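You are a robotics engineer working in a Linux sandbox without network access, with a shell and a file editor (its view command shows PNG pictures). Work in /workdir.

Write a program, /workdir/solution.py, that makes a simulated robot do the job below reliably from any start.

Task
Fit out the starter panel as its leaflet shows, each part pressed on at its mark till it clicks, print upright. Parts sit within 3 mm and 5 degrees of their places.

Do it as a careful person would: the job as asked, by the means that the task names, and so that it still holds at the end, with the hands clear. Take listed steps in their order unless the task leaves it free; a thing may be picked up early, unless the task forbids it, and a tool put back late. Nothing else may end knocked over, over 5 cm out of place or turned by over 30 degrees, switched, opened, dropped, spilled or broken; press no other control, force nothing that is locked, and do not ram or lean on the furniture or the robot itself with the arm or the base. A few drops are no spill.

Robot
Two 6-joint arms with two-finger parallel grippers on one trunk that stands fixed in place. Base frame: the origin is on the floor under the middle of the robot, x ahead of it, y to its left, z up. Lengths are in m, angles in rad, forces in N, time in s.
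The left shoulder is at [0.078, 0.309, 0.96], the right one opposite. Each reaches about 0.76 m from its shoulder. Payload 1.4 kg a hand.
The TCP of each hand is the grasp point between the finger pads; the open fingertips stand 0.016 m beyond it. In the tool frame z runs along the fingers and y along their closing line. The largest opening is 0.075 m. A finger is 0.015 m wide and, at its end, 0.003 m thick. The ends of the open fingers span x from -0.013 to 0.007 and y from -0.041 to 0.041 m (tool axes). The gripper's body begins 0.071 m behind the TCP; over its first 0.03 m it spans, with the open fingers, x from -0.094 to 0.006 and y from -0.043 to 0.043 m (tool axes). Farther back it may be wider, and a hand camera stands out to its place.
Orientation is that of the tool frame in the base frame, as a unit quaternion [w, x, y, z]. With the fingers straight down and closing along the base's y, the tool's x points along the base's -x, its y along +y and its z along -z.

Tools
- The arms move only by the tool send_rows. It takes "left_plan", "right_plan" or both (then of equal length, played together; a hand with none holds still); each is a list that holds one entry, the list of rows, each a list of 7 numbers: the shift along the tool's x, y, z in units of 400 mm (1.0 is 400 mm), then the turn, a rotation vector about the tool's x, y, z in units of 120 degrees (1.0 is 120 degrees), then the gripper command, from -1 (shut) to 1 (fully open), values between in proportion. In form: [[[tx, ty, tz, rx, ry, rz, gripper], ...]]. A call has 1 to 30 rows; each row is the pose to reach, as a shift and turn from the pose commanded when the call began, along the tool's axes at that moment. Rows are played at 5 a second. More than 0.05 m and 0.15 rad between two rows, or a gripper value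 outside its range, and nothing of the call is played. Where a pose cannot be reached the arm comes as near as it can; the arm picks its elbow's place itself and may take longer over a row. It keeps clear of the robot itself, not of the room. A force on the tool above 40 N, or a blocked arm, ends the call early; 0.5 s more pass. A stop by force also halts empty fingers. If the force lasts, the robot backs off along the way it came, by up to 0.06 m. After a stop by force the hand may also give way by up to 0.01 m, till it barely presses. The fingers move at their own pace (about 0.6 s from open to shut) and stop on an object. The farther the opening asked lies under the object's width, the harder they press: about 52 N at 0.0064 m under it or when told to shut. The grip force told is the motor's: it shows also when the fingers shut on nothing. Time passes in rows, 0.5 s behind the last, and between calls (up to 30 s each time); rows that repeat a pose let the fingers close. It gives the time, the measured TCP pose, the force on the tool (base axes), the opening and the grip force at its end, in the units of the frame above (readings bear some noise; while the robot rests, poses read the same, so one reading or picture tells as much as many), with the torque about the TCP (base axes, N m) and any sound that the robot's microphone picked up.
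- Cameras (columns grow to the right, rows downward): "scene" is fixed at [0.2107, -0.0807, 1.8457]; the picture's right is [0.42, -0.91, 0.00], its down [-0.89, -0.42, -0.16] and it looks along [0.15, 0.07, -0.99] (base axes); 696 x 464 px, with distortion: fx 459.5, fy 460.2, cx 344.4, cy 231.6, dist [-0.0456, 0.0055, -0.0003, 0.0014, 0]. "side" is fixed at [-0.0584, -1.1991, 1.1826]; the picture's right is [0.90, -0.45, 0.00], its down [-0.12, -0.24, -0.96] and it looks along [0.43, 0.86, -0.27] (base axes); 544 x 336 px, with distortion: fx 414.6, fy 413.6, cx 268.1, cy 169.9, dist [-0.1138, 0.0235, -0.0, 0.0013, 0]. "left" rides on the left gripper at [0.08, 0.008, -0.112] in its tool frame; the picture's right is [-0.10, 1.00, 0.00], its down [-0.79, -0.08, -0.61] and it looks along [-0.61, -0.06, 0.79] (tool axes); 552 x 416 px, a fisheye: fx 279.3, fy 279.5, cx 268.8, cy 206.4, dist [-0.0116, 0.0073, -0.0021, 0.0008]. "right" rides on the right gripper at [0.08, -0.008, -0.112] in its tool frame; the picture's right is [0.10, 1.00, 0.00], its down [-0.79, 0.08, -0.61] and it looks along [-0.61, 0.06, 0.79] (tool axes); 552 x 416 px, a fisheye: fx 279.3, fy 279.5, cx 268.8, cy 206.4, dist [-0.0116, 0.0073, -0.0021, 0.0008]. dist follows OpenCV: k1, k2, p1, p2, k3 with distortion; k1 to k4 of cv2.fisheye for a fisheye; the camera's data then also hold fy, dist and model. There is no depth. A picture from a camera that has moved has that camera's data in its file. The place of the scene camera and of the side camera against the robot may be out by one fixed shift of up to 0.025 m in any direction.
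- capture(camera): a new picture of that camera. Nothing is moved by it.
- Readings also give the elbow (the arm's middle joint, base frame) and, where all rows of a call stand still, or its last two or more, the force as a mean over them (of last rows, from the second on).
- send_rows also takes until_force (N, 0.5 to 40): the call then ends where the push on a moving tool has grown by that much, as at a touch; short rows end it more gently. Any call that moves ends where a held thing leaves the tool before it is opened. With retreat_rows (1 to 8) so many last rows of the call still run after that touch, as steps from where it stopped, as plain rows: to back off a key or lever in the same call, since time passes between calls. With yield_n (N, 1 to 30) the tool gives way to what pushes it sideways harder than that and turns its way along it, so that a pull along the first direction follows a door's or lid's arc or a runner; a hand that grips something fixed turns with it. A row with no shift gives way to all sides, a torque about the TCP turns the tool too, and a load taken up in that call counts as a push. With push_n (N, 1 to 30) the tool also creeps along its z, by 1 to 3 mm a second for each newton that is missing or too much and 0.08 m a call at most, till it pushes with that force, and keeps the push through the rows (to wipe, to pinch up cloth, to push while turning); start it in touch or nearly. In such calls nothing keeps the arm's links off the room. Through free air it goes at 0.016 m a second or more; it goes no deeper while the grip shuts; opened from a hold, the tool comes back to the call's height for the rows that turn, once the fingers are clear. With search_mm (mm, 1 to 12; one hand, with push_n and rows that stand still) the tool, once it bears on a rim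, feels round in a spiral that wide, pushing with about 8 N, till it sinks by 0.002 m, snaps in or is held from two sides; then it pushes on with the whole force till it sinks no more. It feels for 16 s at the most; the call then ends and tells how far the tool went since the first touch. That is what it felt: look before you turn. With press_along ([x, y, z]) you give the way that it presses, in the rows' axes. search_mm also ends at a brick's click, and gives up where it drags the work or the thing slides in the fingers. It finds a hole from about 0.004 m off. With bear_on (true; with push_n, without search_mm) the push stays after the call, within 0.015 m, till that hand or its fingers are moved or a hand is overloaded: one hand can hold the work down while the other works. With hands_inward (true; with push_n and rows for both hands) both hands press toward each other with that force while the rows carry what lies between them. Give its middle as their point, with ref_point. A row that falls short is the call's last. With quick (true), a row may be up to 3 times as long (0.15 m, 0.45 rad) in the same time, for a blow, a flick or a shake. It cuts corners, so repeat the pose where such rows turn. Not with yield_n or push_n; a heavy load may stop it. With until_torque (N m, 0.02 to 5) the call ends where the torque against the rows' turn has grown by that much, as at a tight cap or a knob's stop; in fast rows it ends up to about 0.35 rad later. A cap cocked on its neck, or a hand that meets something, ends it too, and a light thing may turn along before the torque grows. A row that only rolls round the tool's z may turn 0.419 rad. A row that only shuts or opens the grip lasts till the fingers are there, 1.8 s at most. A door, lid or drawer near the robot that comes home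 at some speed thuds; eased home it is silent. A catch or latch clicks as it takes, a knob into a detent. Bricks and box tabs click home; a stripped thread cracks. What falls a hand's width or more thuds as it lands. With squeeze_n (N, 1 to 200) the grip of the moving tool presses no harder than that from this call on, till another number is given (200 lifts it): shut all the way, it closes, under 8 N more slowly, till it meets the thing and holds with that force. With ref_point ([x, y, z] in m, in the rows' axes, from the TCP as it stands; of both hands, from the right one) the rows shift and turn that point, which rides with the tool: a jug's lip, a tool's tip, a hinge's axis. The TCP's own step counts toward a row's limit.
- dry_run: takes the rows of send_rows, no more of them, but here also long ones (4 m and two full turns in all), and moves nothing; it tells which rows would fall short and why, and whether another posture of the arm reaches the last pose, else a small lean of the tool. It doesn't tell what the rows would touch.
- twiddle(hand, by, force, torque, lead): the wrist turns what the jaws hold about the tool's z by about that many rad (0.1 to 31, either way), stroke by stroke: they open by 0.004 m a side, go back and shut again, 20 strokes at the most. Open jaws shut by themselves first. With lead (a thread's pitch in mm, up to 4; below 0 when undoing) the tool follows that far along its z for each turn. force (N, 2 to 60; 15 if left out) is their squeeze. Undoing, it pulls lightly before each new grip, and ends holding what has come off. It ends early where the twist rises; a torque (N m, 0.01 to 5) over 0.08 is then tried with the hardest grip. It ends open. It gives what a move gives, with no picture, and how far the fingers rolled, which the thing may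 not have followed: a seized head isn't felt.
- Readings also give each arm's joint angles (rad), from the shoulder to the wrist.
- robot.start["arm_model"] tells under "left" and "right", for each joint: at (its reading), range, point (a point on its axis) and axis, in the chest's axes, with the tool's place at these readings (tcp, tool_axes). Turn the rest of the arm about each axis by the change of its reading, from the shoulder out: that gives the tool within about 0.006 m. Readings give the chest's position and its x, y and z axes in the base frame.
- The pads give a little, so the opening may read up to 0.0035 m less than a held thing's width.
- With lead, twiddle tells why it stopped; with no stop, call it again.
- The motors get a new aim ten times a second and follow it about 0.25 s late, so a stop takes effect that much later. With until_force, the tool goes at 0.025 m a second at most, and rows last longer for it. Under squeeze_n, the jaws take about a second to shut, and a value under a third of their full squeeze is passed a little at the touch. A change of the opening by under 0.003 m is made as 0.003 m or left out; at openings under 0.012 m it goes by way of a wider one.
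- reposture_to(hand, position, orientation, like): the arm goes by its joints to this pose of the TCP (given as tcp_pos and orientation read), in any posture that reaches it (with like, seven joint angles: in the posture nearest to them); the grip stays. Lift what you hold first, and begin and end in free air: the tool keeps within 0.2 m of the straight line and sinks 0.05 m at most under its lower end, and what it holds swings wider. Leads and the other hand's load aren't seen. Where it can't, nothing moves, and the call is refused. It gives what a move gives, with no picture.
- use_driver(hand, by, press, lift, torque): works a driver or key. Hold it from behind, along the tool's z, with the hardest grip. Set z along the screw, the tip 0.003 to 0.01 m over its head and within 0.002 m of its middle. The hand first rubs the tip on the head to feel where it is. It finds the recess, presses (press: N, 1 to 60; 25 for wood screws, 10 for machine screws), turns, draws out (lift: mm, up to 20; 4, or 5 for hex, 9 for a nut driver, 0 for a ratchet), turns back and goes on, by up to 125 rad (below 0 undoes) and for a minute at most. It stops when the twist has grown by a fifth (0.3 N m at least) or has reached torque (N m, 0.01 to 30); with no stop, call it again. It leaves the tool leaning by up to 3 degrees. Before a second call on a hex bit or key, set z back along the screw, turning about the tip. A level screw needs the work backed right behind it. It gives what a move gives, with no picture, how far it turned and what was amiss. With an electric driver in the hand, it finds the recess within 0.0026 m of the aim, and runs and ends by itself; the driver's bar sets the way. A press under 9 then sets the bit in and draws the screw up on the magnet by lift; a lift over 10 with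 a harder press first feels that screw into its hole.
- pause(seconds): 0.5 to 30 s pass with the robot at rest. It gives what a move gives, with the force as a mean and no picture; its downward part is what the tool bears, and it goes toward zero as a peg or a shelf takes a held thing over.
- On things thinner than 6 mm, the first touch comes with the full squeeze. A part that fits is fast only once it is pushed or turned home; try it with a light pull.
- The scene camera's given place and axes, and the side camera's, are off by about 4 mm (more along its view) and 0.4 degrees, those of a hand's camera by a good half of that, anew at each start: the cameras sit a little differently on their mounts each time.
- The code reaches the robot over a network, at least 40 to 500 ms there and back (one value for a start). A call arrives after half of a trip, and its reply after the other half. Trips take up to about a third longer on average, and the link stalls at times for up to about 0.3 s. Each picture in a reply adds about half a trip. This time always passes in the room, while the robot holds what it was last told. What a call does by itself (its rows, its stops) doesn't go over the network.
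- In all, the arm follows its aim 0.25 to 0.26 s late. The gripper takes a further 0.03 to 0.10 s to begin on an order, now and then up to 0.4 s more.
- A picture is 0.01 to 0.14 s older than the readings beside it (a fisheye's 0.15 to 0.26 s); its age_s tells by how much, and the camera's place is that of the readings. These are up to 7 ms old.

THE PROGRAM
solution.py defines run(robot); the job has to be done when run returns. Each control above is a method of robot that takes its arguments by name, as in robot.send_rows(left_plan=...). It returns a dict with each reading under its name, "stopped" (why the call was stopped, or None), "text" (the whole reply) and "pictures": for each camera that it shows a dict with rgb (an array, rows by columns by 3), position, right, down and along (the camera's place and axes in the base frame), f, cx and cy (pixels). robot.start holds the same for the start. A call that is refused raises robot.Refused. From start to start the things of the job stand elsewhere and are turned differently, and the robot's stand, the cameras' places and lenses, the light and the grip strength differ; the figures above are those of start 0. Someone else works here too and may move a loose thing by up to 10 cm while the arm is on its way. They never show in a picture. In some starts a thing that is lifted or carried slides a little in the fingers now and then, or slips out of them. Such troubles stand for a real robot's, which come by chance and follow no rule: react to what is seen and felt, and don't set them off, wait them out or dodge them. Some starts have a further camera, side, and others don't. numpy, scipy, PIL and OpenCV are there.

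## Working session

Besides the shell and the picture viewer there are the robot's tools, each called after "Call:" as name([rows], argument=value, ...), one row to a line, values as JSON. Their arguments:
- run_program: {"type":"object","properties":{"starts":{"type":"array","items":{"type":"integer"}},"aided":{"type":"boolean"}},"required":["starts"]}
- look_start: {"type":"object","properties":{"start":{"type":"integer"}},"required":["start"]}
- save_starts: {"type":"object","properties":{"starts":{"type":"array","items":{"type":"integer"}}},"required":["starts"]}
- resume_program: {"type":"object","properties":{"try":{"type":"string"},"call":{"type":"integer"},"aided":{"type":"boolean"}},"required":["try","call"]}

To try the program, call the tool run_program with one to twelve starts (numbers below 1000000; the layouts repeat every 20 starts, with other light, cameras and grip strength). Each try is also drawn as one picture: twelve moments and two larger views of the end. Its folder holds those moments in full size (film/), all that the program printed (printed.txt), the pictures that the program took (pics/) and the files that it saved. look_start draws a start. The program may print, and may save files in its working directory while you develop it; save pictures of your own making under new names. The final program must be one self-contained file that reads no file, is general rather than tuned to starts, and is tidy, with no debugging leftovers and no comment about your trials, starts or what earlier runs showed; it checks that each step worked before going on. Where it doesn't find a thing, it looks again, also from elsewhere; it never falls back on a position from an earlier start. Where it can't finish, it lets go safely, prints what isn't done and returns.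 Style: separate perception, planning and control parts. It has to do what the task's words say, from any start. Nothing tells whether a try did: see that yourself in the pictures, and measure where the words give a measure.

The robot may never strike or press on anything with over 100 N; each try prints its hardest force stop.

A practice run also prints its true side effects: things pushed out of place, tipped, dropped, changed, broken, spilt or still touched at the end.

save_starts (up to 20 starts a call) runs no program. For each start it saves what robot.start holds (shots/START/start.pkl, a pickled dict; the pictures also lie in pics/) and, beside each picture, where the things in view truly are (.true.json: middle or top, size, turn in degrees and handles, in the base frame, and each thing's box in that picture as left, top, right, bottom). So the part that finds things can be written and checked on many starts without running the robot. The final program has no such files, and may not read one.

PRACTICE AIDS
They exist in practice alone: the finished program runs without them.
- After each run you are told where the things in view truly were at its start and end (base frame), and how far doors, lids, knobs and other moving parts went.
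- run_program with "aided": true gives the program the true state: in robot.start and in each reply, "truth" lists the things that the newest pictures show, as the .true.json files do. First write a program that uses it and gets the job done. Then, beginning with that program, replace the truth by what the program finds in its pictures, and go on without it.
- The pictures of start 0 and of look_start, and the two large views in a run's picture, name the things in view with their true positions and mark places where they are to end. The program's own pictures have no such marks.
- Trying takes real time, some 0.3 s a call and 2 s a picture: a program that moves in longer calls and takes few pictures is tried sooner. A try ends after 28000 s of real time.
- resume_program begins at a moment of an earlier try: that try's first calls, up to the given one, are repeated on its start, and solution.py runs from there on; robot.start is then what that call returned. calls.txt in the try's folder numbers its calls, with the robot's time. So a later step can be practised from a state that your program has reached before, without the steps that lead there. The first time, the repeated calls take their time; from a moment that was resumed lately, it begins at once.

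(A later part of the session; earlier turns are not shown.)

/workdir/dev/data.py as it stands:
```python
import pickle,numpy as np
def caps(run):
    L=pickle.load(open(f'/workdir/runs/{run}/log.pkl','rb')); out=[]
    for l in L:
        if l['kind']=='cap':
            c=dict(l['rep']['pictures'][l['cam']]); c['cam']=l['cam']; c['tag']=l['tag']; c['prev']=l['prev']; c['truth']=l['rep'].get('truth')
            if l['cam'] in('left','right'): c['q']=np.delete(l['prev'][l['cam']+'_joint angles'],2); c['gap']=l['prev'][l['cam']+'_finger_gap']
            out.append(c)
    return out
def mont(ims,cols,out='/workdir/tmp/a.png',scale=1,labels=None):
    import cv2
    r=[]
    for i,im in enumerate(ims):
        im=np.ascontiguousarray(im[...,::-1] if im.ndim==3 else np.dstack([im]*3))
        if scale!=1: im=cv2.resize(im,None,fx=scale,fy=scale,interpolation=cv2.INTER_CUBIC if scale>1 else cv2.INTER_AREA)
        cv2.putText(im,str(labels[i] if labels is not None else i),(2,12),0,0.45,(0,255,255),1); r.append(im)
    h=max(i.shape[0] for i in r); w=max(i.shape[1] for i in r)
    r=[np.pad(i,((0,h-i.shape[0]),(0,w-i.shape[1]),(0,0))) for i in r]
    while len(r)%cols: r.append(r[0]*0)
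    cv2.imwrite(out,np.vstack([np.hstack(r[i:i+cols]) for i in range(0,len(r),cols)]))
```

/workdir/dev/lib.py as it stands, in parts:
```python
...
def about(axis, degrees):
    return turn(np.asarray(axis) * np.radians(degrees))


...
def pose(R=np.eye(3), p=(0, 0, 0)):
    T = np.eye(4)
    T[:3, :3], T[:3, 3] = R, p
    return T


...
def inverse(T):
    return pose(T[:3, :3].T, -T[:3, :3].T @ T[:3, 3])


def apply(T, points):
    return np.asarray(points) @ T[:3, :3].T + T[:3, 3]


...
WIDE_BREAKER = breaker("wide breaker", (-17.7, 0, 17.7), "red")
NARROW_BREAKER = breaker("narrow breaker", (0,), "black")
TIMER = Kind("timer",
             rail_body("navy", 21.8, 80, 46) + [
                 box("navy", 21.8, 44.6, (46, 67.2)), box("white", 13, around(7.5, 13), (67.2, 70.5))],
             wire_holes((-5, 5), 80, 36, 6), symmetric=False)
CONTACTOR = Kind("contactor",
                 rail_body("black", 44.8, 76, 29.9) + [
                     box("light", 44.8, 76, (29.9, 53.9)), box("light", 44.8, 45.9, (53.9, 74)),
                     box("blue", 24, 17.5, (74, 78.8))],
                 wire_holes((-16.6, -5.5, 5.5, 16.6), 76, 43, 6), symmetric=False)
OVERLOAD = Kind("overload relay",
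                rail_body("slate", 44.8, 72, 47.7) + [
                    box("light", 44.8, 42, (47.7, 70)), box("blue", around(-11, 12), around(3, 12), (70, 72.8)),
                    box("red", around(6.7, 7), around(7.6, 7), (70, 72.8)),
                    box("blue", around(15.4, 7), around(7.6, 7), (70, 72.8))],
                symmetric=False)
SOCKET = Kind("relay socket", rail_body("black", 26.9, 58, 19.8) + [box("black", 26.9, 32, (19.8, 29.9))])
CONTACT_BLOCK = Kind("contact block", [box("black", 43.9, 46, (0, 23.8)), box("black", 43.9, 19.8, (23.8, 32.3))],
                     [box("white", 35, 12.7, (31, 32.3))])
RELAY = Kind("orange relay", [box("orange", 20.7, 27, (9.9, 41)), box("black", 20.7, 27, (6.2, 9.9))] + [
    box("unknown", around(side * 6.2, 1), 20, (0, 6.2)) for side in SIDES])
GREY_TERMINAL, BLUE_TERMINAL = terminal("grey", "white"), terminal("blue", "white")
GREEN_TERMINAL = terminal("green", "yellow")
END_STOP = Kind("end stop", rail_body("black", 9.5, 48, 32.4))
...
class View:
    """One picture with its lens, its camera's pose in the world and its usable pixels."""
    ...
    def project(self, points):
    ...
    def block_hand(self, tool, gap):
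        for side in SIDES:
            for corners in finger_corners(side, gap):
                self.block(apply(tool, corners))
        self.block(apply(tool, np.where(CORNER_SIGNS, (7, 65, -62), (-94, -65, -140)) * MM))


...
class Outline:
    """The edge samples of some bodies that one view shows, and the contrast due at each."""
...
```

Call:
run_program(starts=[20,21,22,23,25,27,30,32,34,37], aided=true)

```text
start 20: the program ran to its end; ended at 158 s after 71 calls; force stops 0; side effects: none; picture: runs/009_start20/film.png
truly, at the start (base frame, m): wide breaker middle [0.648, 0.147, 0.752], turned 0.0 degrees; narrow breaker middle [0.558, 0.275, 0.766], turned -90.0 degrees; narrow breaker middle [0.438, 0.275, 0.766], turned -90.0 degrees; blue timer middle [0.558, 0.218, 0.764], turned -90.0 degrees; relay socket middle [0.417, 0.317, 0.744], turned 99.0 degrees; end stop middle [0.441, -0.429, 0.732], turned -90.0 degrees; rail contactor middle [0.438, 0.135, 0.768], turned -90.0 degrees; overload relay middle [0.573, -0.23, 0.765], turned -90.0 degrees; grey terminal middle [0.325, -0.218, 0.735], turned 109.0 degrees; grey terminal middle [0.492, -0.205, 0.735], turned 113.0 degrees; grey terminal middle [0.414, -0.208, 0.735], turned 19.0 degrees; blue terminal middle [0.355, -0.363, 0.735], turned 0.0 degrees; green terminal middle [0.347, -0.292, 0.735], turned 0.0 degrees; end stop middle [0.398, -0.315, 0.745], turned -90.0 degrees; orange relay middle [0.611, -0.31, 0.739], turned -18.0 degrees; black contact block middle [0.523, -0.463, 0.736], turned -7.0 degrees
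truly, at the end (base frame, m): wide breaker middle [0.648, 0.147, 0.752], turned 0.0 degrees; narrow breaker middle [0.558, 0.275, 0.766], turned -90.0 degrees; narrow breaker middle [0.438, 0.275, 0.766], turned -90.0 degrees; blue timer middle [0.558, 0.218, 0.764], turned -90.0 degrees; relay socket middle [0.417, 0.317, 0.744], turned 99.0 degrees; end stop middle [0.441, -0.429, 0.732], turned -90.0 degrees; rail contactor middle [0.438, 0.135, 0.768], turned -90.0 degrees; overload relay middle [0.573, -0.23, 0.765], turned -90.0 degrees; grey terminal middle [0.325, -0.218, 0.735], turned 109.0 degrees; grey terminal middle [0.492, -0.205, 0.735], turned 113.0 degrees; grey terminal middle [0.414, -0.208, 0.735], turned 19.0 degrees; blue terminal middle [0.355, -0.363, 0.735], turned 0.0 degrees; green terminal middle [0.347, -0.292, 0.735], turned 0.0 degrees; end stop middle [0.398, -0.315, 0.745], turned -90.0 degrees; orange relay middle [0.611, -0.31, 0.739], turned -18.0 degrees; black contact block middle [0.523, -0.463, 0.736], turned -7.0 degrees

start 21: the program ran to its end; ended at 133 s after 70 calls; force stops 0; side effects: none; picture: runs/009_start21/film.png
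truly, at the start (base frame, m): wide breaker middle [0.513, 0.182, 0.755], turned 32.0 degrees; narrow breaker middle [0.458, 0.275, 0.766], turned -90.0 degrees; narrow breaker middle [0.338, 0.275, 0.766], turned -90.0 degrees; blue timer middle [0.395, 0.335, 0.738], turned 90.0 degrees; relay socket middle [0.231, 0.028, 0.744], turned 179.0 degrees; end stop middle [0.232, -0.217, 0.734], turned 29.0 degrees; rail contactor middle [0.338, 0.135, 0.768], turned -90.0 degrees; overload relay middle [0.473, -0.23, 0.765], turned -90.0 degrees; grey terminal middle [0.226, -0.137, 0.735], turned 0.0 degrees; grey terminal middle [0.229, -0.049, 0.735], turned 21.0 degrees; grey terminal middle [0.343, -0.202, 0.735], turned -71.0 degrees; blue terminal middle [0.357, -0.435, 0.732], turned -90.0 degrees; green terminal middle [0.254, -0.391, 0.735], turned 116.0 degrees; end stop middle [0.298, -0.315, 0.745], turned -90.0 degrees; orange relay middle [0.511, -0.463, 0.73], turned 65.0 degrees; black contact block middle [0.519, -0.325, 0.745], turned 157.0 degrees
truly, at the end (base frame, m): wide breaker middle [0.513, 0.182, 0.755], turned 32.0 degrees; narrow breaker middle [0.458, 0.275, 0.766], turned -90.0 degrees; narrow breaker middle [0.338, 0.275, 0.766], turned -90.0 degrees; blue timer middle [0.395, 0.335, 0.738], turned 90.0 degrees; relay socket middle [0.231, 0.028, 0.744], turned 179.0 degrees; end stop middle [0.232, -0.217, 0.734], turned 29.0 degrees; rail contactor middle [0.338, 0.135, 0.768], turned -90.0 degrees; overload relay middle [0.473, -0.23, 0.765], turned -90.0 degrees; grey terminal middle [0.226, -0.137, 0.735], turned 0.0 degrees; grey terminal middle [0.229, -0.049, 0.735], turned 21.0 degrees; grey terminal middle [0.343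, -0.202, 0.735], turned -71.0 degrees; blue terminal middle [0.357, -0.435, 0.732], turned -90.0 degrees; green terminal middle [0.254, -0.391, 0.735], turned 116.0 degrees; end stop middle [0.298, -0.315, 0.745], turned -90.0 degrees; orange relay middle [0.511, -0.463, 0.73], turned 65.0 degrees; black contact block middle [0.519, -0.325, 0.745], turned 157.0 degrees

start 22: the program ran to its end; ended at 143 s after 72 calls; force stops 0; side effects: none; picture: runs/009_start22/film.png
truly, at the start (base frame, m): wide breaker middle [0.552, 0.113, 0.752], turned 0.0 degrees; narrow breaker middle [0.458, 0.275, 0.766], turned -90.0 degrees; narrow breaker middle [0.338, 0.275, 0.766], turned -90.0 degrees; blue timer middle [0.458, 0.218, 0.764], turned -90.0 degrees; relay socket middle [0.338, 0.212, 0.744], turned -90.0 degrees; end stop middle [0.243, -0.357, 0.734], turned 106.0 degrees; rail contactor middle [0.338, 0.135, 0.768], turned -90.0 degrees; overload relay middle [0.473, -0.23, 0.765], turned -90.0 degrees; grey terminal middle [0.383, -0.215, 0.75], turned -90.0 degrees; grey terminal middle [0.383, -0.315, 0.75], turned -90.0 degrees; grey terminal middle [0.298, -0.215, 0.75], turned -90.0 degrees; blue terminal middle [0.383, -0.365, 0.75], turned -90.0 degrees; green terminal middle [0.26, -0.267, 0.735], turned -65.0 degrees; end stop middle [0.222, -0.158, 0.734], turned 176.0 degrees; orange relay middle [0.469, -0.422, 0.739], turned -93.0 degrees; black contact block middle [0.392, -0.455, 0.736], turned -77.0 degrees
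truly, at the end (base frame, m): wide breaker middle [0.552, 0.113, 0.752], turned 0.0 degrees; narrow breaker middle [0.458, 0.275, 0.766], turned -90.0 degrees; narrow breaker middle [0.338, 0.275, 0.766], turned -90.0 degrees; blue timer middle [0.458, 0.218, 0.764], turned -90.0 degrees; relay socket middle [0.338, 0.212, 0.744], turned -90.0 degrees; end stop middle [0.243, -0.357, 0.734], turned 106.0 degrees; rail contactor middle [0.338, 0.135, 0.768], turned -90.0 degrees; overload relay middle [0.473, -0.23, 0.765], turned -90.0 degrees; grey terminal middle [0.383, -0.215, 0.75], turned -90.0 degrees; grey terminal middle [0.383, -0.315, 0.75], turned -90.0 degrees; grey terminal middle [0.298, -0.215, 0.75], turned -90.0 degrees; blue terminal middle [0.383, -0.365, 0.75], turned -90.0 degrees; green terminal middle [0.26, -0.267, 0.735], turned -65.0 degrees; end stop middle [0.222, -0.158, 0.734], turned 176.0 degrees; orange relay middle [0.469, -0.422, 0.739], turned -93.0 degrees; black contact block middle [0.392, -0.455, 0.736], turned -77.0 degrees

start 23: the program ran to its end; ended at 166 s after 72 calls; force stops 0; side effects: none; picture: runs/009_start23/film.png
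truly, at the start (base frame, m): wide breaker middle [0.553, 0.403, 0.752], turned 8.0 degrees; narrow breaker middle [0.458, 0.425, 0.766], turned -90.0 degrees; narrow breaker middle [0.338, 0.425, 0.766], turned -90.0 degrees; blue timer middle [0.454, 0.473, 0.74], turned 89.0 degrees; relay socket middle [0.338, 0.362, 0.744], turned -90.0 degrees; end stop middle [0.241, -0.233, 0.734], turned -145.0 degrees; rail contactor middle [0.338, 0.285, 0.768], turned -90.0 degrees; overload relay middle [0.473, -0.08, 0.765], turned -90.0 degrees; grey terminal middle [0.243, 0.005, 0.735], turned 20.0 degrees; grey terminal middle [0.37, -0.066, 0.735], turned -46.0 degrees; grey terminal middle [0.298, -0.065, 0.75], turned -90.0 degrees; blue terminal middle [0.315, -0.28, 0.733], turned -90.0 degrees; green terminal middle [0.226, 0.094, 0.735], turned 128.0 degrees; end stop middle [0.254, -0.168, 0.734], turned -87.0 degrees; orange relay middle [0.48, -0.168, 0.739], turned 165.0 degrees; black contact block middle [0.501, -0.291, 0.741], turned -45.0 degrees
truly, at the end (base frame, m): wide breaker middle [0.553, 0.403, 0.752], turned 8.0 degrees; narrow breaker middle [0.458, 0.425, 0.766], turned -90.0 degrees; narrow breaker middle [0.338, 0.425, 0.766], turned -90.0 degrees; blue timer middle [0.454, 0.473, 0.74], turned 89.0 degrees; relay socket middle [0.338, 0.362, 0.744], turned -90.0 degrees; end stop middle [0.241, -0.233, 0.734], turned -145.0 degrees; rail contactor middle [0.338, 0.285, 0.768], turned -90.0 degrees; overload relay middle [0.473, -0.08, 0.765], turned -90.0 degrees; grey terminal middle [0.243, 0.005, 0.735], turned 20.0 degrees; grey terminal middle [0.37, -0.066, 0.735], turned -46.0 degrees; grey terminal middle [0.298,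 -0.065, 0.75], turned -90.0 degrees; blue terminal middle [0.315, -0.28, 0.733], turned -90.0 degrees; green terminal middle [0.226, 0.094, 0.735], turned 128.0 degrees; end stop middle [0.254, -0.168, 0.734], turned -87.0 degrees; orange relay middle [0.48, -0.168, 0.739], turned 165.0 degrees; black contact block middle [0.501, -0.291, 0.741], turned -45.0 degrees

start 25: the program ran to its end; ended at 137 s after 72 calls; force stops 0; side effects: none; picture: runs/009_start25/film.png
truly, at the start (base frame, m): wide breaker middle [0.608, 0.35, 0.752], turned 0.0 degrees; narrow breaker middle [0.508, 0.375, 0.766], turned -90.0 degrees; narrow breaker middle [0.388, 0.375, 0.766], turned -90.0 degrees; blue timer middle [0.432, 0.453, 0.736], turned 66.0 degrees; relay socket middle [0.388, 0.312, 0.744], turned -90.0 degrees; end stop middle [0.348, -0.165, 0.745], turned -90.0 degrees; rail contactor middle [0.388, 0.235, 0.768], turned -90.0 degrees; overload relay middle [0.564, -0.152, 0.751], turned -4.0 degrees; grey terminal middle [0.296, -0.103, 0.735], turned 32.0 degrees; grey terminal middle [0.407, -0.083, 0.735], turned 57.0 degrees; grey terminal middle [0.272, -0.166, 0.735], turned -165.0 degrees; blue terminal middle [0.367, -0.329, 0.733], turned -90.0 degrees; green terminal middle [0.292, -0.282, 0.735], turned -87.0 degrees; end stop middle [0.432, -0.213, 0.734], turned -101.0 degrees; orange relay middle [0.564, -0.28, 0.739], turned -179.0 degrees; black contact block middle [0.466, -0.334, 0.742], turned 162.0 degrees
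truly, at the end (base frame, m): wide breaker middle [0.608, 0.35, 0.752], turned 0.0 degrees; narrow breaker middle [0.508, 0.375, 0.766], turned -90.0 degrees; narrow breaker middle [0.388, 0.375, 0.766], turned -90.0 degrees; blue timer middle [0.432, 0.453, 0.736], turned 66.0 degrees; relay socket middle [0.388, 0.312, 0.744], turned -90.0 degrees; end stop middle [0.348, -0.165, 0.745], turned -90.0 degrees; rail contactor middle [0.388, 0.235, 0.768], turned -90.0 degrees; overload relay middle [0.564, -0.152, 0.751], turned -4.0 degrees; grey terminal middle [0.296, -0.103, 0.735], turned 32.0 degrees; grey terminal middle [0.407, -0.083, 0.735], turned 57.0 degrees; grey terminal middle [0.272, -0.166, 0.735], turned -165.0 degrees; blue terminal middle [0.367, -0.329, 0.733], turned -90.0 degrees; green terminal middle [0.292, -0.282, 0.735], turned -87.0 degrees; end stop middle [0.432, -0.213, 0.734], turned -101.0 degrees; orange relay middle [0.564, -0.28, 0.739], turned -179.0 degrees; black contact block middle [0.466, -0.334, 0.742], turned 162.0 degrees

start 27: the program ran to its end; ended at 146 s after 71 calls; force stops 0; side effects: none; picture: runs/009_start27/film.png
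truly, at the start (base frame, m): wide breaker middle [0.557, 0.389, 0.752], turned 0.0 degrees; narrow breaker middle [0.458, 0.425, 0.766], turned -90.0 degrees; narrow breaker middle [0.338, 0.425, 0.766], turned -90.0 degrees; blue timer middle [0.415, 0.5, 0.736], turned 90.0 degrees; relay socket middle [0.338, 0.362, 0.744], turned -90.0 degrees; end stop middle [0.285, -0.047, 0.734], turned 174.0 degrees; rail contactor middle [0.338, 0.285, 0.768], turned -90.0 degrees; overload relay middle [0.505, -0.084, 0.751], turned -43.0 degrees; grey terminal middle [0.235, 0.134, 0.735], turned -7.0 degrees; grey terminal middle [0.265, -0.227, 0.735], turned 15.0 degrees; grey terminal middle [0.236, -0.061, 0.735], turned 26.0 degrees; blue terminal middle [0.341, -0.288, 0.732], turned -90.0 degrees; green terminal middle [0.401, -0.063, 0.735], turned -120.0 degrees; end stop middle [0.219, 0.06, 0.734], turned -174.0 degrees; orange relay middle [0.418, -0.296, 0.73], turned -44.0 degrees; black contact block middle [0.473, -0.158, 0.745], turned -90.0 degrees
truly, at the end (base frame, m): wide breaker middle [0.557, 0.389, 0.752], turned 0.0 degrees; narrow breaker middle [0.458, 0.425, 0.766], turned -90.0 degrees; narrow breaker middle [0.338, 0.425, 0.766], turned -90.0 degrees; blue timer middle [0.415, 0.5, 0.736], turned 90.0 degrees; relay socket middle [0.338, 0.362, 0.744], turned -90.0 degrees; end stop middle [0.285, -0.047, 0.734], turned 174.0 degrees; rail contactor middle [0.338, 0.285, 0.768], turned -90.0 degrees; overload relay middle [0.505, -0.084, 0.751], turned -43.0 degrees; grey terminal middle [0.235, 0.134, 0.735], turned -7.0 degrees; grey terminal middle [0.265, -0.227, 0.735], turned 15.0 degrees; grey terminal middle [0.236,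 -0.061, 0.735], turned 26.0 degrees; blue terminal middle [0.341, -0.288, 0.732], turned -90.0 degrees; green terminal middle [0.401, -0.063, 0.735], turned -120.0 degrees; end stop middle [0.219, 0.06, 0.734], turned -174.0 degrees; orange relay middle [0.418, -0.296, 0.73], turned -44.0 degrees; black contact block middle [0.473, -0.158, 0.745], turned -90.0 degrees

start 30: the program ran to its end; ended at 139 s after 70 calls; force stops 0; side effects: none; picture: runs/009_start30/film.png
truly, at the start (base frame, m): wide breaker middle [0.596, 0.143, 0.753], turned 0.0 degrees; narrow breaker middle [0.508, 0.275, 0.766], turned -90.0 degrees; narrow breaker middle [0.388, 0.275, 0.766], turned -90.0 degrees; blue timer middle [0.505, 0.332, 0.738], turned 90.0 degrees; relay socket middle [0.393, 0.351, 0.733], turned -115.0 degrees; end stop middle [0.319, -0.392, 0.734], turned 32.0 degrees; rail contactor middle [0.388, 0.135, 0.768], turned -90.0 degrees; overload relay middle [0.523, -0.23, 0.765], turned -90.0 degrees; grey terminal middle [0.433, -0.215, 0.75], turned -90.0 degrees; grey terminal middle [0.433, -0.315, 0.75], turned -90.0 degrees; grey terminal middle [0.304, -0.204, 0.735], turned 17.0 degrees; blue terminal middle [0.418, -0.434, 0.732], turned -90.0 degrees; green terminal middle [0.284, -0.006, 0.735], turned 117.0 degrees; end stop middle [0.29, -0.325, 0.734], turned -160.0 degrees; orange relay middle [0.531, -0.456, 0.73], turned -177.0 degrees; black contact block middle [0.561, -0.371, 0.745], turned -38.0 degrees
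truly, at the end (base frame, m): wide breaker middle [0.596, 0.143, 0.753], turned 0.0 degrees; narrow breaker middle [0.508, 0.275, 0.766], turned -90.0 degrees; narrow breaker middle [0.388, 0.275, 0.766], turned -90.0 degrees; blue timer middle [0.505, 0.332, 0.738], turned 90.0 degrees; relay socket middle [0.393, 0.351, 0.733], turned -115.0 degrees; end stop middle [0.319, -0.392, 0.734], turned 32.0 degrees; rail contactor middle [0.388, 0.135, 0.768], turned -90.0 degrees; overload relay middle [0.523, -0.23, 0.765], turned -90.0 degrees; grey terminal middle [0.433, -0.215, 0.75], turned -90.0 degrees; grey terminal middle [0.433, -0.315, 0.75], turned -90.0 degrees; grey terminal middle [0.304, -0.204, 0.735], turned 17.0 degrees; blue terminal middle [0.418, -0.434, 0.732], turned -90.0 degrees; green terminal middle [0.284, -0.006, 0.735], turned 117.0 degrees; end stop middle [0.29, -0.325, 0.734], turned -160.0 degrees; orange relay middle [0.531, -0.456, 0.73], turned -177.0 degrees; black contact block middle [0.561, -0.371, 0.745], turned -38.0 degrees

start 32: the program ran to its end; ended at 136 s after 72 calls; force stops 0; side effects: none; picture: runs/009_start32/film.png
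truly, at the start (base frame, m): wide breaker middle [0.557, 0.25, 0.752], turned -17.0 degrees; narrow breaker middle [0.458, 0.325, 0.766], turned -90.0 degrees; narrow breaker middle [0.338, 0.325, 0.766], turned -90.0 degrees; blue timer middle [0.458, 0.268, 0.764], turned -90.0 degrees; relay socket middle [0.338, 0.262, 0.744], turned -90.0 degrees; end stop middle [0.243, -0.33, 0.734], turned 142.0 degrees; rail contactor middle [0.338, 0.185, 0.768], turned -90.0 degrees; overload relay middle [0.516, -0.335, 0.751], turned 13.0 degrees; grey terminal middle [0.383, -0.165, 0.75], turned -90.0 degrees; grey terminal middle [0.383, -0.265, 0.75], turned -90.0 degrees; grey terminal middle [0.275, -0.238, 0.735], turned 10.0 degrees; blue terminal middle [0.383, -0.315, 0.75], turned -90.0 degrees; green terminal middle [0.383, -0.215, 0.75], turned -90.0 degrees; end stop middle [0.276, -0.132, 0.734], turned -88.0 degrees; orange relay middle [0.432, -0.4, 0.73], turned -170.0 degrees; black contact block middle [0.508, -0.231, 0.745], turned -50.0 degrees
truly, at the end (base frame, m): wide breaker middle [0.557, 0.25, 0.752], turned -17.0 degrees; narrow breaker middle [0.458, 0.325, 0.766], turned -90.0 degrees; narrow breaker middle [0.338, 0.325, 0.766], turned -90.0 degrees; blue timer middle [0.458, 0.268, 0.764], turned -90.0 degrees; relay socket middle [0.338, 0.262, 0.744], turned -90.0 degrees; end stop middle [0.243, -0.33, 0.734], turned 142.0 degrees; rail contactor middle [0.338, 0.185, 0.768], turned -90.0 degrees; overload relay middle [0.516, -0.335, 0.751], turned 13.0 degrees; grey terminal middle [0.383, -0.165, 0.75], turned -90.0 degrees; grey terminal middle [0.383, -0.265, 0.75], turned -90.0 degrees; grey terminal middle [0.275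, -0.238, 0.735], turned 10.0 degrees; blue terminal middle [0.383, -0.315, 0.75], turned -90.0 degrees; green terminal middle [0.383, -0.215, 0.75], turned -90.0 degrees; end stop middle [0.276, -0.132, 0.734], turned -88.0 degrees; orange relay middle [0.432, -0.4, 0.73], turned -170.0 degrees; black contact block middle [0.508, -0.231, 0.745], turned -50.0 degrees

start 34: the program ran to its end; ended at 133 s after 73 calls; force stops 0; side effects: none; picture: runs/009_start34/film.png
truly, at the start (base frame, m): wide breaker middle [0.555, 0.225, 0.752], turned 0.0 degrees; narrow breaker middle [0.458, 0.375, 0.766], turned -90.0 degrees; narrow breaker middle [0.338, 0.375, 0.766], turned -90.0 degrees; blue timer middle [0.458, 0.318, 0.764], turned -90.0 degrees; relay socket middle [0.338, 0.312, 0.744], turned -90.0 degrees; end stop middle [0.253, -0.156, 0.734], turned -135.0 degrees; rail contactor middle [0.338, 0.235, 0.768], turned -90.0 degrees; overload relay middle [0.473, -0.13, 0.765], turned -90.0 degrees; grey terminal middle [0.367, -0.101, 0.735], turned -76.0 degrees; grey terminal middle [0.358, -0.315, 0.735], turned -91.0 degrees; grey terminal middle [0.245, -0.099, 0.735], turned -117.0 degrees; blue terminal middle [0.383, -0.265, 0.75], turned -90.0 degrees; green terminal middle [0.383, -0.165, 0.75], turned -90.0 degrees; end stop middle [0.246, -0.25, 0.734], turned -69.0 degrees; orange relay middle [0.487, -0.355, 0.73], turned 148.0 degrees; black contact block middle [0.391, -0.372, 0.736], turned 170.0 degrees
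truly, at the end (base frame, m): wide breaker middle [0.555, 0.225, 0.752], turned 0.0 degrees; narrow breaker middle [0.458, 0.375, 0.766], turned -90.0 degrees; narrow breaker middle [0.338, 0.375, 0.766], turned -90.0 degrees; blue timer middle [0.458, 0.318, 0.764], turned -90.0 degrees; relay socket middle [0.338, 0.312, 0.744], turned -90.0 degrees; end stop middle [0.253, -0.156, 0.734], turned -135.0 degrees; rail contactor middle [0.338, 0.235, 0.768], turned -90.0 degrees; overload relay middle [0.473, -0.13, 0.765], turned -90.0 degrees; grey terminal middle [0.367, -0.101, 0.735], turned -76.0 degrees; grey terminal middle [0.358, -0.315, 0.735], turned -91.0 degrees; grey terminal middle [0.245, -0.099, 0.735], turned -117.0 degrees; blue terminal middle [0.383, -0.265, 0.75], turned -90.0 degrees; green terminal middle [0.383, -0.165, 0.75], turned -90.0 degrees; end stop middle [0.246, -0.25, 0.734], turned -69.0 degrees; orange relay middle [0.487, -0.355, 0.73], turned 148.0 degrees; black contact block middle [0.391, -0.372, 0.736], turned 170.0 degrees

start 37: the program ran to its end; ended at 121 s after 70 calls; force stops 0; side effects: none; picture: runs/009_start37/film.png
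truly, at the start (base frame, m): wide breaker middle [0.557, 0.226, 0.752], turned 0.0 degrees; narrow breaker middle [0.458, 0.375, 0.766], turned -90.0 degrees; narrow breaker middle [0.338, 0.375, 0.766], turned -90.0 degrees; blue timer middle [0.471, 0.45, 0.736], turned 90.0 degrees; relay socket middle [0.338, 0.312, 0.744], turned -90.0 degrees; end stop middle [0.223, -0.005, 0.734], turned -17.0 degrees; rail contactor middle [0.338, 0.235, 0.768], turned -90.0 degrees; overload relay middle [0.473, -0.13, 0.765], turned -90.0 degrees; grey terminal middle [0.383, -0.115, 0.75], turned -90.0 degrees; grey terminal middle [0.383, -0.215, 0.75], turned -90.0 degrees; grey terminal middle [0.228, 0.099, 0.735], turned 119.0 degrees; blue terminal middle [0.233, -0.101, 0.735], turned -95.0 degrees; green terminal middle [0.242, -0.21, 0.735], turned 116.0 degrees; end stop middle [0.261, -0.288, 0.734], turned 0.0 degrees; orange relay middle [0.423, -0.352, 0.73], turned 72.0 degrees; black contact block middle [0.51, -0.204, 0.745], turned 170.0 degrees
truly, at the end (base frame, m): wide breaker middle [0.557, 0.226, 0.752], turned 0.0 degrees; narrow breaker middle [0.458, 0.375, 0.766], turned -90.0 degrees; narrow breaker middle [0.338, 0.375, 0.766], turned -90.0 degrees; blue timer middle [0.471, 0.45, 0.736], turned 90.0 degrees; relay socket middle [0.338, 0.312, 0.744], turned -90.0 degrees; end stop middle [0.223, -0.005, 0.734], turned -17.0 degrees; rail contactor middle [0.338, 0.235, 0.768], turned -90.0 degrees; overload relay middle [0.473, -0.13, 0.765], turned -90.0 degrees; grey terminal middle [0.383, -0.115, 0.75], turned -90.0 degrees; grey terminal middle [0.383, -0.215, 0.75], turned -90.0 degrees; grey terminal middle [0.228, 0.099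, 0.735], turned 119.0 degrees; blue terminal middle [0.233, -0.101, 0.735], turned -95.0 degrees; green terminal middle [0.242, -0.21, 0.735], turned 116.0 degrees; end stop middle [0.261, -0.288, 0.734], turned 0.0 degrees; orange relay middle [0.423, -0.352, 0.73], turned 72.0 degrees; black contact block middle [0.51, -0.204, 0.745], turned 170.0 degrees
```

```bash
cd /workdir; cat runs/009_start21/out.txt | cut -c1-110; for r in runs/009*; do echo $r $(grep look $r/out.txt | awk '{printf "%s ", $6*100}'); grep -E "scene|Error|True" $r/out.txt; done
```

```text
scene 0.5410453081130981 [  396.    -60.    770.     -0.     -0.  -1588.2]
 look 7 left match 0.90 0.86 sup 785 pred err [-13.5   3.8 -25.   -6.5  33.2  52.7]
 look 10 left match 0.86 0.30 sup 287 pred err [  6.7 -38.7 -37.5 -63.5  33.9 -29.3]
 look 13 left match 0.83 0.83 sup 594 pred err [ 2.9 -3.5  0.   8.8 -5.8  1.9]
 look 16 left match 0.85 0.85 sup 646 pred err [-3.9  0.6 -5.1 17.6  4.2 -0.5]
 look 19 left match 0.82 0.82 sup 675 pred err [ 0.6 -1.6  2.9 13.8  4.1 -2.2]
 look 22 left match 0.82 0.82 sup 536 pred err [-0.2 -0.9 -1.3 -0.5 -0.1  1.6]
 look 24 left match 0.65 0.65 sup 139 pred err [ 3.   7.2  4.9 -7.9  6.4 -3.4]
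 look 26 left match 0.80 0.80 sup 599 pred err [-2.8  1.1 -1.4  3.1  1.  -7.9]
 look 28 left match 0.82 0.82 sup 525 pred err [-2.9  2.1  2.3 -0.3 -8.3 -2.4]
 look 30 left match 0.77 0.77 sup 562 pred err [-0.8  0.3 -2.   6.2 -1.6 -6. ]
 look 32 left match 0.72 0.72 sup 312 pred err [-1.9 -0.7 -2.8  5.  -7.7  0.7]
 look 34 left match 0.49 0.49 sup 36 pred err [ 1.8  0.4 -0.7  5.7  3.5 -8.6]
 look 36 left match 0.63 0.63 sup 170 pred err [ 0.9 -1.  -0.1  3.3  3.6 -1.7]
 look 38 left match 0.69 0.69 sup 472 pred err [-1.9 -0.9  0.1  5.9  1.   4.3]
[[  6.2  16.8  34.2   7.8   3.2  -6.6]
 [ 11.   -8.5   8.2  25.4   0.8 -26.1]
 [  0.    0.5   4.4  -1.6  -6.1  -2. ]
 [  0.    0.3   1.    4.8   4.4   0. ]
 [  1.9  -0.2   0.1   3.5   1.8   0.4]] [[ -5.9 -24.8 -20.4 -12.  -13.5 -12.6]
 [  5.9  23.6  13.7  12.8  12.8  11. ]] panel [  379.    -53.7   735.9    -8.6     3.7 -1581.6] False
 look 42 right match 0.86 0.81 sup 734 pred err [  3.1   5.5 -40.3 -21.8 -47.4  41.2]
 look 45 right match 0.80 0.80 sup 764 pred err [  2.3   9.3  -3.   -1.2 -15.7   3.9]
 look 48 right match 0.79 0.79 sup 531 pred err [ 1.9 -3.4 -2.3  4.8  2.7 -4.3]
 look 50 right match 0.87 0.87 sup 618 pred err [ 0.8  1.6 -1.2 -2.4  4.  -0.5]
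 look 53 right match 0.86 0.86 sup 798 pred err [-1.7  0.8  3.3 -2.7  5.5  5.4]
 look 55 right match 0.82 0.82 sup 679 pred err [0.9 0.1 0.3 0.1 0.  2.5]
 look 57 right match 0.74 0.74 sup 310 pred err [-2.  -2.7 -0.2 -6.6 -5.5  0.6]
 look 59 right match 0.78 0.78 sup 497 pred err [ 0.4 -0.4 -0.9 -2.6  2.   3.1]
 look 61 right match 0.76 0.76 sup 516 pred err [-2.1  0.6  2.4 -6.5 -4.4 -0.7]
 look 63 right match 0.66 0.66 sup 473 pred err [-1.   0.7 -0.1 -5.8  0.4  1.5]
 look 65 right match 0.60 0.60 sup 469 pred err [ 0.2  0.3 -0.7 -1.7  0.8 -1. ]
 look 67 right match 0.48 0.48 sup 29 pred err [ 4.3  0.4  1.5  0.8  9.6 -3.8]
 look 69 right match 0.53 0.53 sup 139 pred err [-0.6  0.1  0.5 -6.1 -4.4 -2.6]
 look 71 right match 0.54 0.54 sup 399 pred err [-1.3  1.9  0.8 -2.9  0.8 -1.7]
[[  9.8  -7.6  35.2   5.   -2.1  -4.8]
 [-12.2 -13.4   7.2 -33.2 -15.8  37.2]
 [  2.9  -0.1  -2.2  -5.7   2.6   1.7]
 [  0.    1.   -1.1  16.    0.9  -0. ]
 [  2.6  -0.2   0.1   0.3   1.5   1.4]] [[ -4.9 -22.2 -15.3 -10.8 -11.4 -11.9]
 [  6.7  22.9  13.2  10.8  12.3  11.3]] panel [  403.6   -50.2   734.8    -2.3     5.6 -1583.5] False
runs/009_start20 84 87 85 88 83 83 63 59 79 74 68 87 65 68 80 82 80 85 87 83 68 80 72 65 60 53 47 61
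scene 0.5967514514923096 [  486.    -54.    760.      0.      0.  -1553.3]
runs/009_start21 86 30 83 85 82 82 65 80 82 77 72 49 63 69 81 80 79 87 86 82 74 78 76 66 60 48 53 54
scene 0.5410453081130981 [  396.    -60.    770.     -0.     -0.  -1588.2]
runs/009_start22 81 77 83 83 82 75 43 77 81 76 70 49 61 67 80 34 83 85 81 76 72 76 77 66 61 59 55 54
scene 0.5876885056495667 [  408.    -48.    780.      0.      0.  -1553.3]
runs/009_start23 85 79 84 84 84 79 55 78 82 77 71 57 62 68 77 73 72 83 84 77 74 74 75 59 50 35 45 53
scene 0.5940074920654297 [  390.     90.    760.     -0.     -0.  -1588.2]
runs/009_start25 80 34 80 29 81 78 70 79 79 77 69 63 59 63 82 33 79 81 84 83 75 68 78 68 56 47 46 56
scene 0.6111242175102234 [  456.     54.    770.      0.      0.  -1553.3]
runs/009_start27 85 79 84 82 82 81 76 79 80 76 74 56 62 68 77 74 71 83 82 76 69 72 75 64 60 57 57 54
scene 0.557586133480072 [  396.    102.    760.     -0.     -0.  -1588.2]
runs/009_start30 84 34 84 81 87 83 62 80 82 76 68 54 63 70 81 80 78 87 85 85 73 81 78 66 69 73 73 94
scene 0.5887181758880615 [  450.    -54.    760.     -0.     -0.  -1588.2]
runs/009_start32 76 32 79 28 80 77 70 77 80 76 70 62 58 61 84 31 76 85 84 78 68 77 80 73 72 58 63 58
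scene 0.6184194087982178 [  396.      6.    770.     -0.     -0.  -1588.2]
runs/009_start34 77 85 39 87 85 85 74 82 82 76 68 50 65 67 85 34 76 87 84 87 78 77 78 68 63 60 62 58
scene 0.5805565714836121 [  396.     48.    760.      0.      0.  -1553.3]
runs/009_start37 80 36 84 86 85 84 72 74 81 75 69 54 62 66 84 31 74 83 83 87 79 75 77 60 55 41 53 53
scene 0.5067360401153564 [  408.     54.    760.     -0.     -0.  -1588.2]
```

```bash
cd /workdir && for r in runs/009*; do echo $r $(grep look $r/out.txt | awk 'NR<5||(NR>14&&NR<19){printf "%s ", $5*100}'); grep panel $r/out.txt | sed 's/.*panel//' | tr '\n' ' '; echo; done
cat > tmp/sv.py <<'E'
import os; os.environ['OPENBLAS_NUM_THREADS']='1'
import sys,pickle,time; sys.path[:0]=['/workdir/dev','/workdir/tmp']
from lib import *
from data import mont
np.set_printoptions(suppress=True,linewidth=200,precision=2)
NAMES={'wide breaker':WIDE_BREAKER,'narrow breaker':NARROW_BREAKER,'blue timer':TIMER,'relay socket':SOCKET,'end stop':END_STOP,'rail contactor':CONTACTOR,'overload relay':OVERLOAD,'grey terminal':GREY_TERMINAL,'blue terminal':BLUE_TERMINAL,'green terminal':GREEN_TERMINAL,'orange relay':RELAY,'black contact block':CONTACT_BLOCK}
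def load(run):
    L=pickle.load(open(f'/workdir/runs/{run}/log.pkl','rb')); V=[]
    for l in L:
        if l['kind']=='cap' and 'T' in l:
            v=View(l['rep']['pictures'][l['cam']],l['T'] if l['match']>.42 else l['T0']); v.block_hand(l['tool'] if l['match']>.42 else l['T0']@inverse(l['T'])@l['tool'],l['prev'][l['cam']+'_finger_gap']); v.l=l
            if l['match']>.42 or l['tag']!='cal': V.append(v)
    tr=L[0]['rep']['truth']; c=[t for t in tr if t['name']=='rail contactor'][0]['centre']
    W=pose(about(Z,-90),(c[0]+.055,c[1]-.135,.733))
    return V,[(NAMES[t['name']],apply(inverse(W),t['centre']),t) for t in tr],L
def overlay(v,bodies,others=(),crop=None,scale=2):
    o=Outline(v,bodies,others); uv=v.project(o.points)
    if crop is None:
        c=v.project(bodies[0].middle).astype(int); crop=(c[0]-70,c[1]-70,140,140)
    x,y,w,h=crop
    im=cv2.warpAffine(v.rgb.clip(0,255).astype('u1'),np.array([[scale,0,-x*scale],[0,scale,-y*scale]],float),(int(w*scale),int(h*scale)),flags=cv2.INTER_CUBIC)
    for u in (uv-(x,y))*scale: cv2.circle(im,tuple((u*8).round().astype(int)),6,(255,0,255),-1,cv2.LINE_AA,3)
    return im
E
python - <<'E'
import sys; sys.path[:0]=['tmp']
from sv import *
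V,tr,L=load('009_start25'); print(len(V),len(tr))
mont([v.rgb[:260].astype('u1') for v in V[2:11]+V[-9:]],3,scale=1)
E
```

```text
runs/009_start20 82 87 85 88 83 82 80 85
 [  483.5   -41.4   739.2    -2.      6.5 -1559.7] False  [  481.8   -45.4   734.1    -4.3     3.9 -1563.5] False 
runs/009_start21 90 86 83 85 86 80 79 87
 [  379.    -53.7   735.9    -8.6     3.7 -1581.6] False  [  403.6   -50.2   734.8    -2.3     5.6 -1583.5] False 
runs/009_start22 51 78 83 83 82 83 83 85
 [  390.9   -42.9   734.3    -6.8     3.5 -1557.7] False  [  386.1   -48.6   739.3    -1.5     6.6 -1560.2] False 
runs/009_start23 79 79 84 84 93 75 72 83
 [  372.9    97.5   741.1    -5.3     5.  -1584.9] False  [  403.6    96.2   737.     -1.9     6.3 -1582.7] False 
runs/009_start25 72 77 80 82 91 85 79 81
 [  434.3    54.3   738.3    -1.6     2.7 -1556.5] False  [  434.8    53.4   736.1    -5.2     6.2 -1559.8] False 
runs/009_start27 28 79 84 82 69 74 71 83
 [  390.7    95.9   736.8    -6.5     3.9 -1582.9] False  [  383.7   100.3   739.1    -4.6     4.  -1581.1] False 
runs/009_start30 84 86 84 81 90 81 78 87
 [  425.2   -57.2   737.5    -6.1     4.  -1581.1] False  [  452.5   -64.1   732.6    -5.3     2.2 -1586.1] False 
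runs/009_start32 76 78 79 83 91 83 78 85
 [  394.6    -4.7   743.6    -4.2     3.3 -1585. ] False  [  406.5    -8.8   739.4    -4.5     3.9 -1582.6] False 
runs/009_start34 69 85 79 87 74 87 76 88
 [  385.6    54.9   736.9    -5.3     2.8 -1559.6] False  [  384.7    46.3   735.1    -6.8     4.5 -1561.9] False 
runs/009_start37 74 78 84 86 81 84 72 85
 [  384.7    50.7   735.1    -3.8     6.4 -1578.6] False  [  413.2    46.3   737.6    -3.7     3.8 -1582.1] False 
25 16
```

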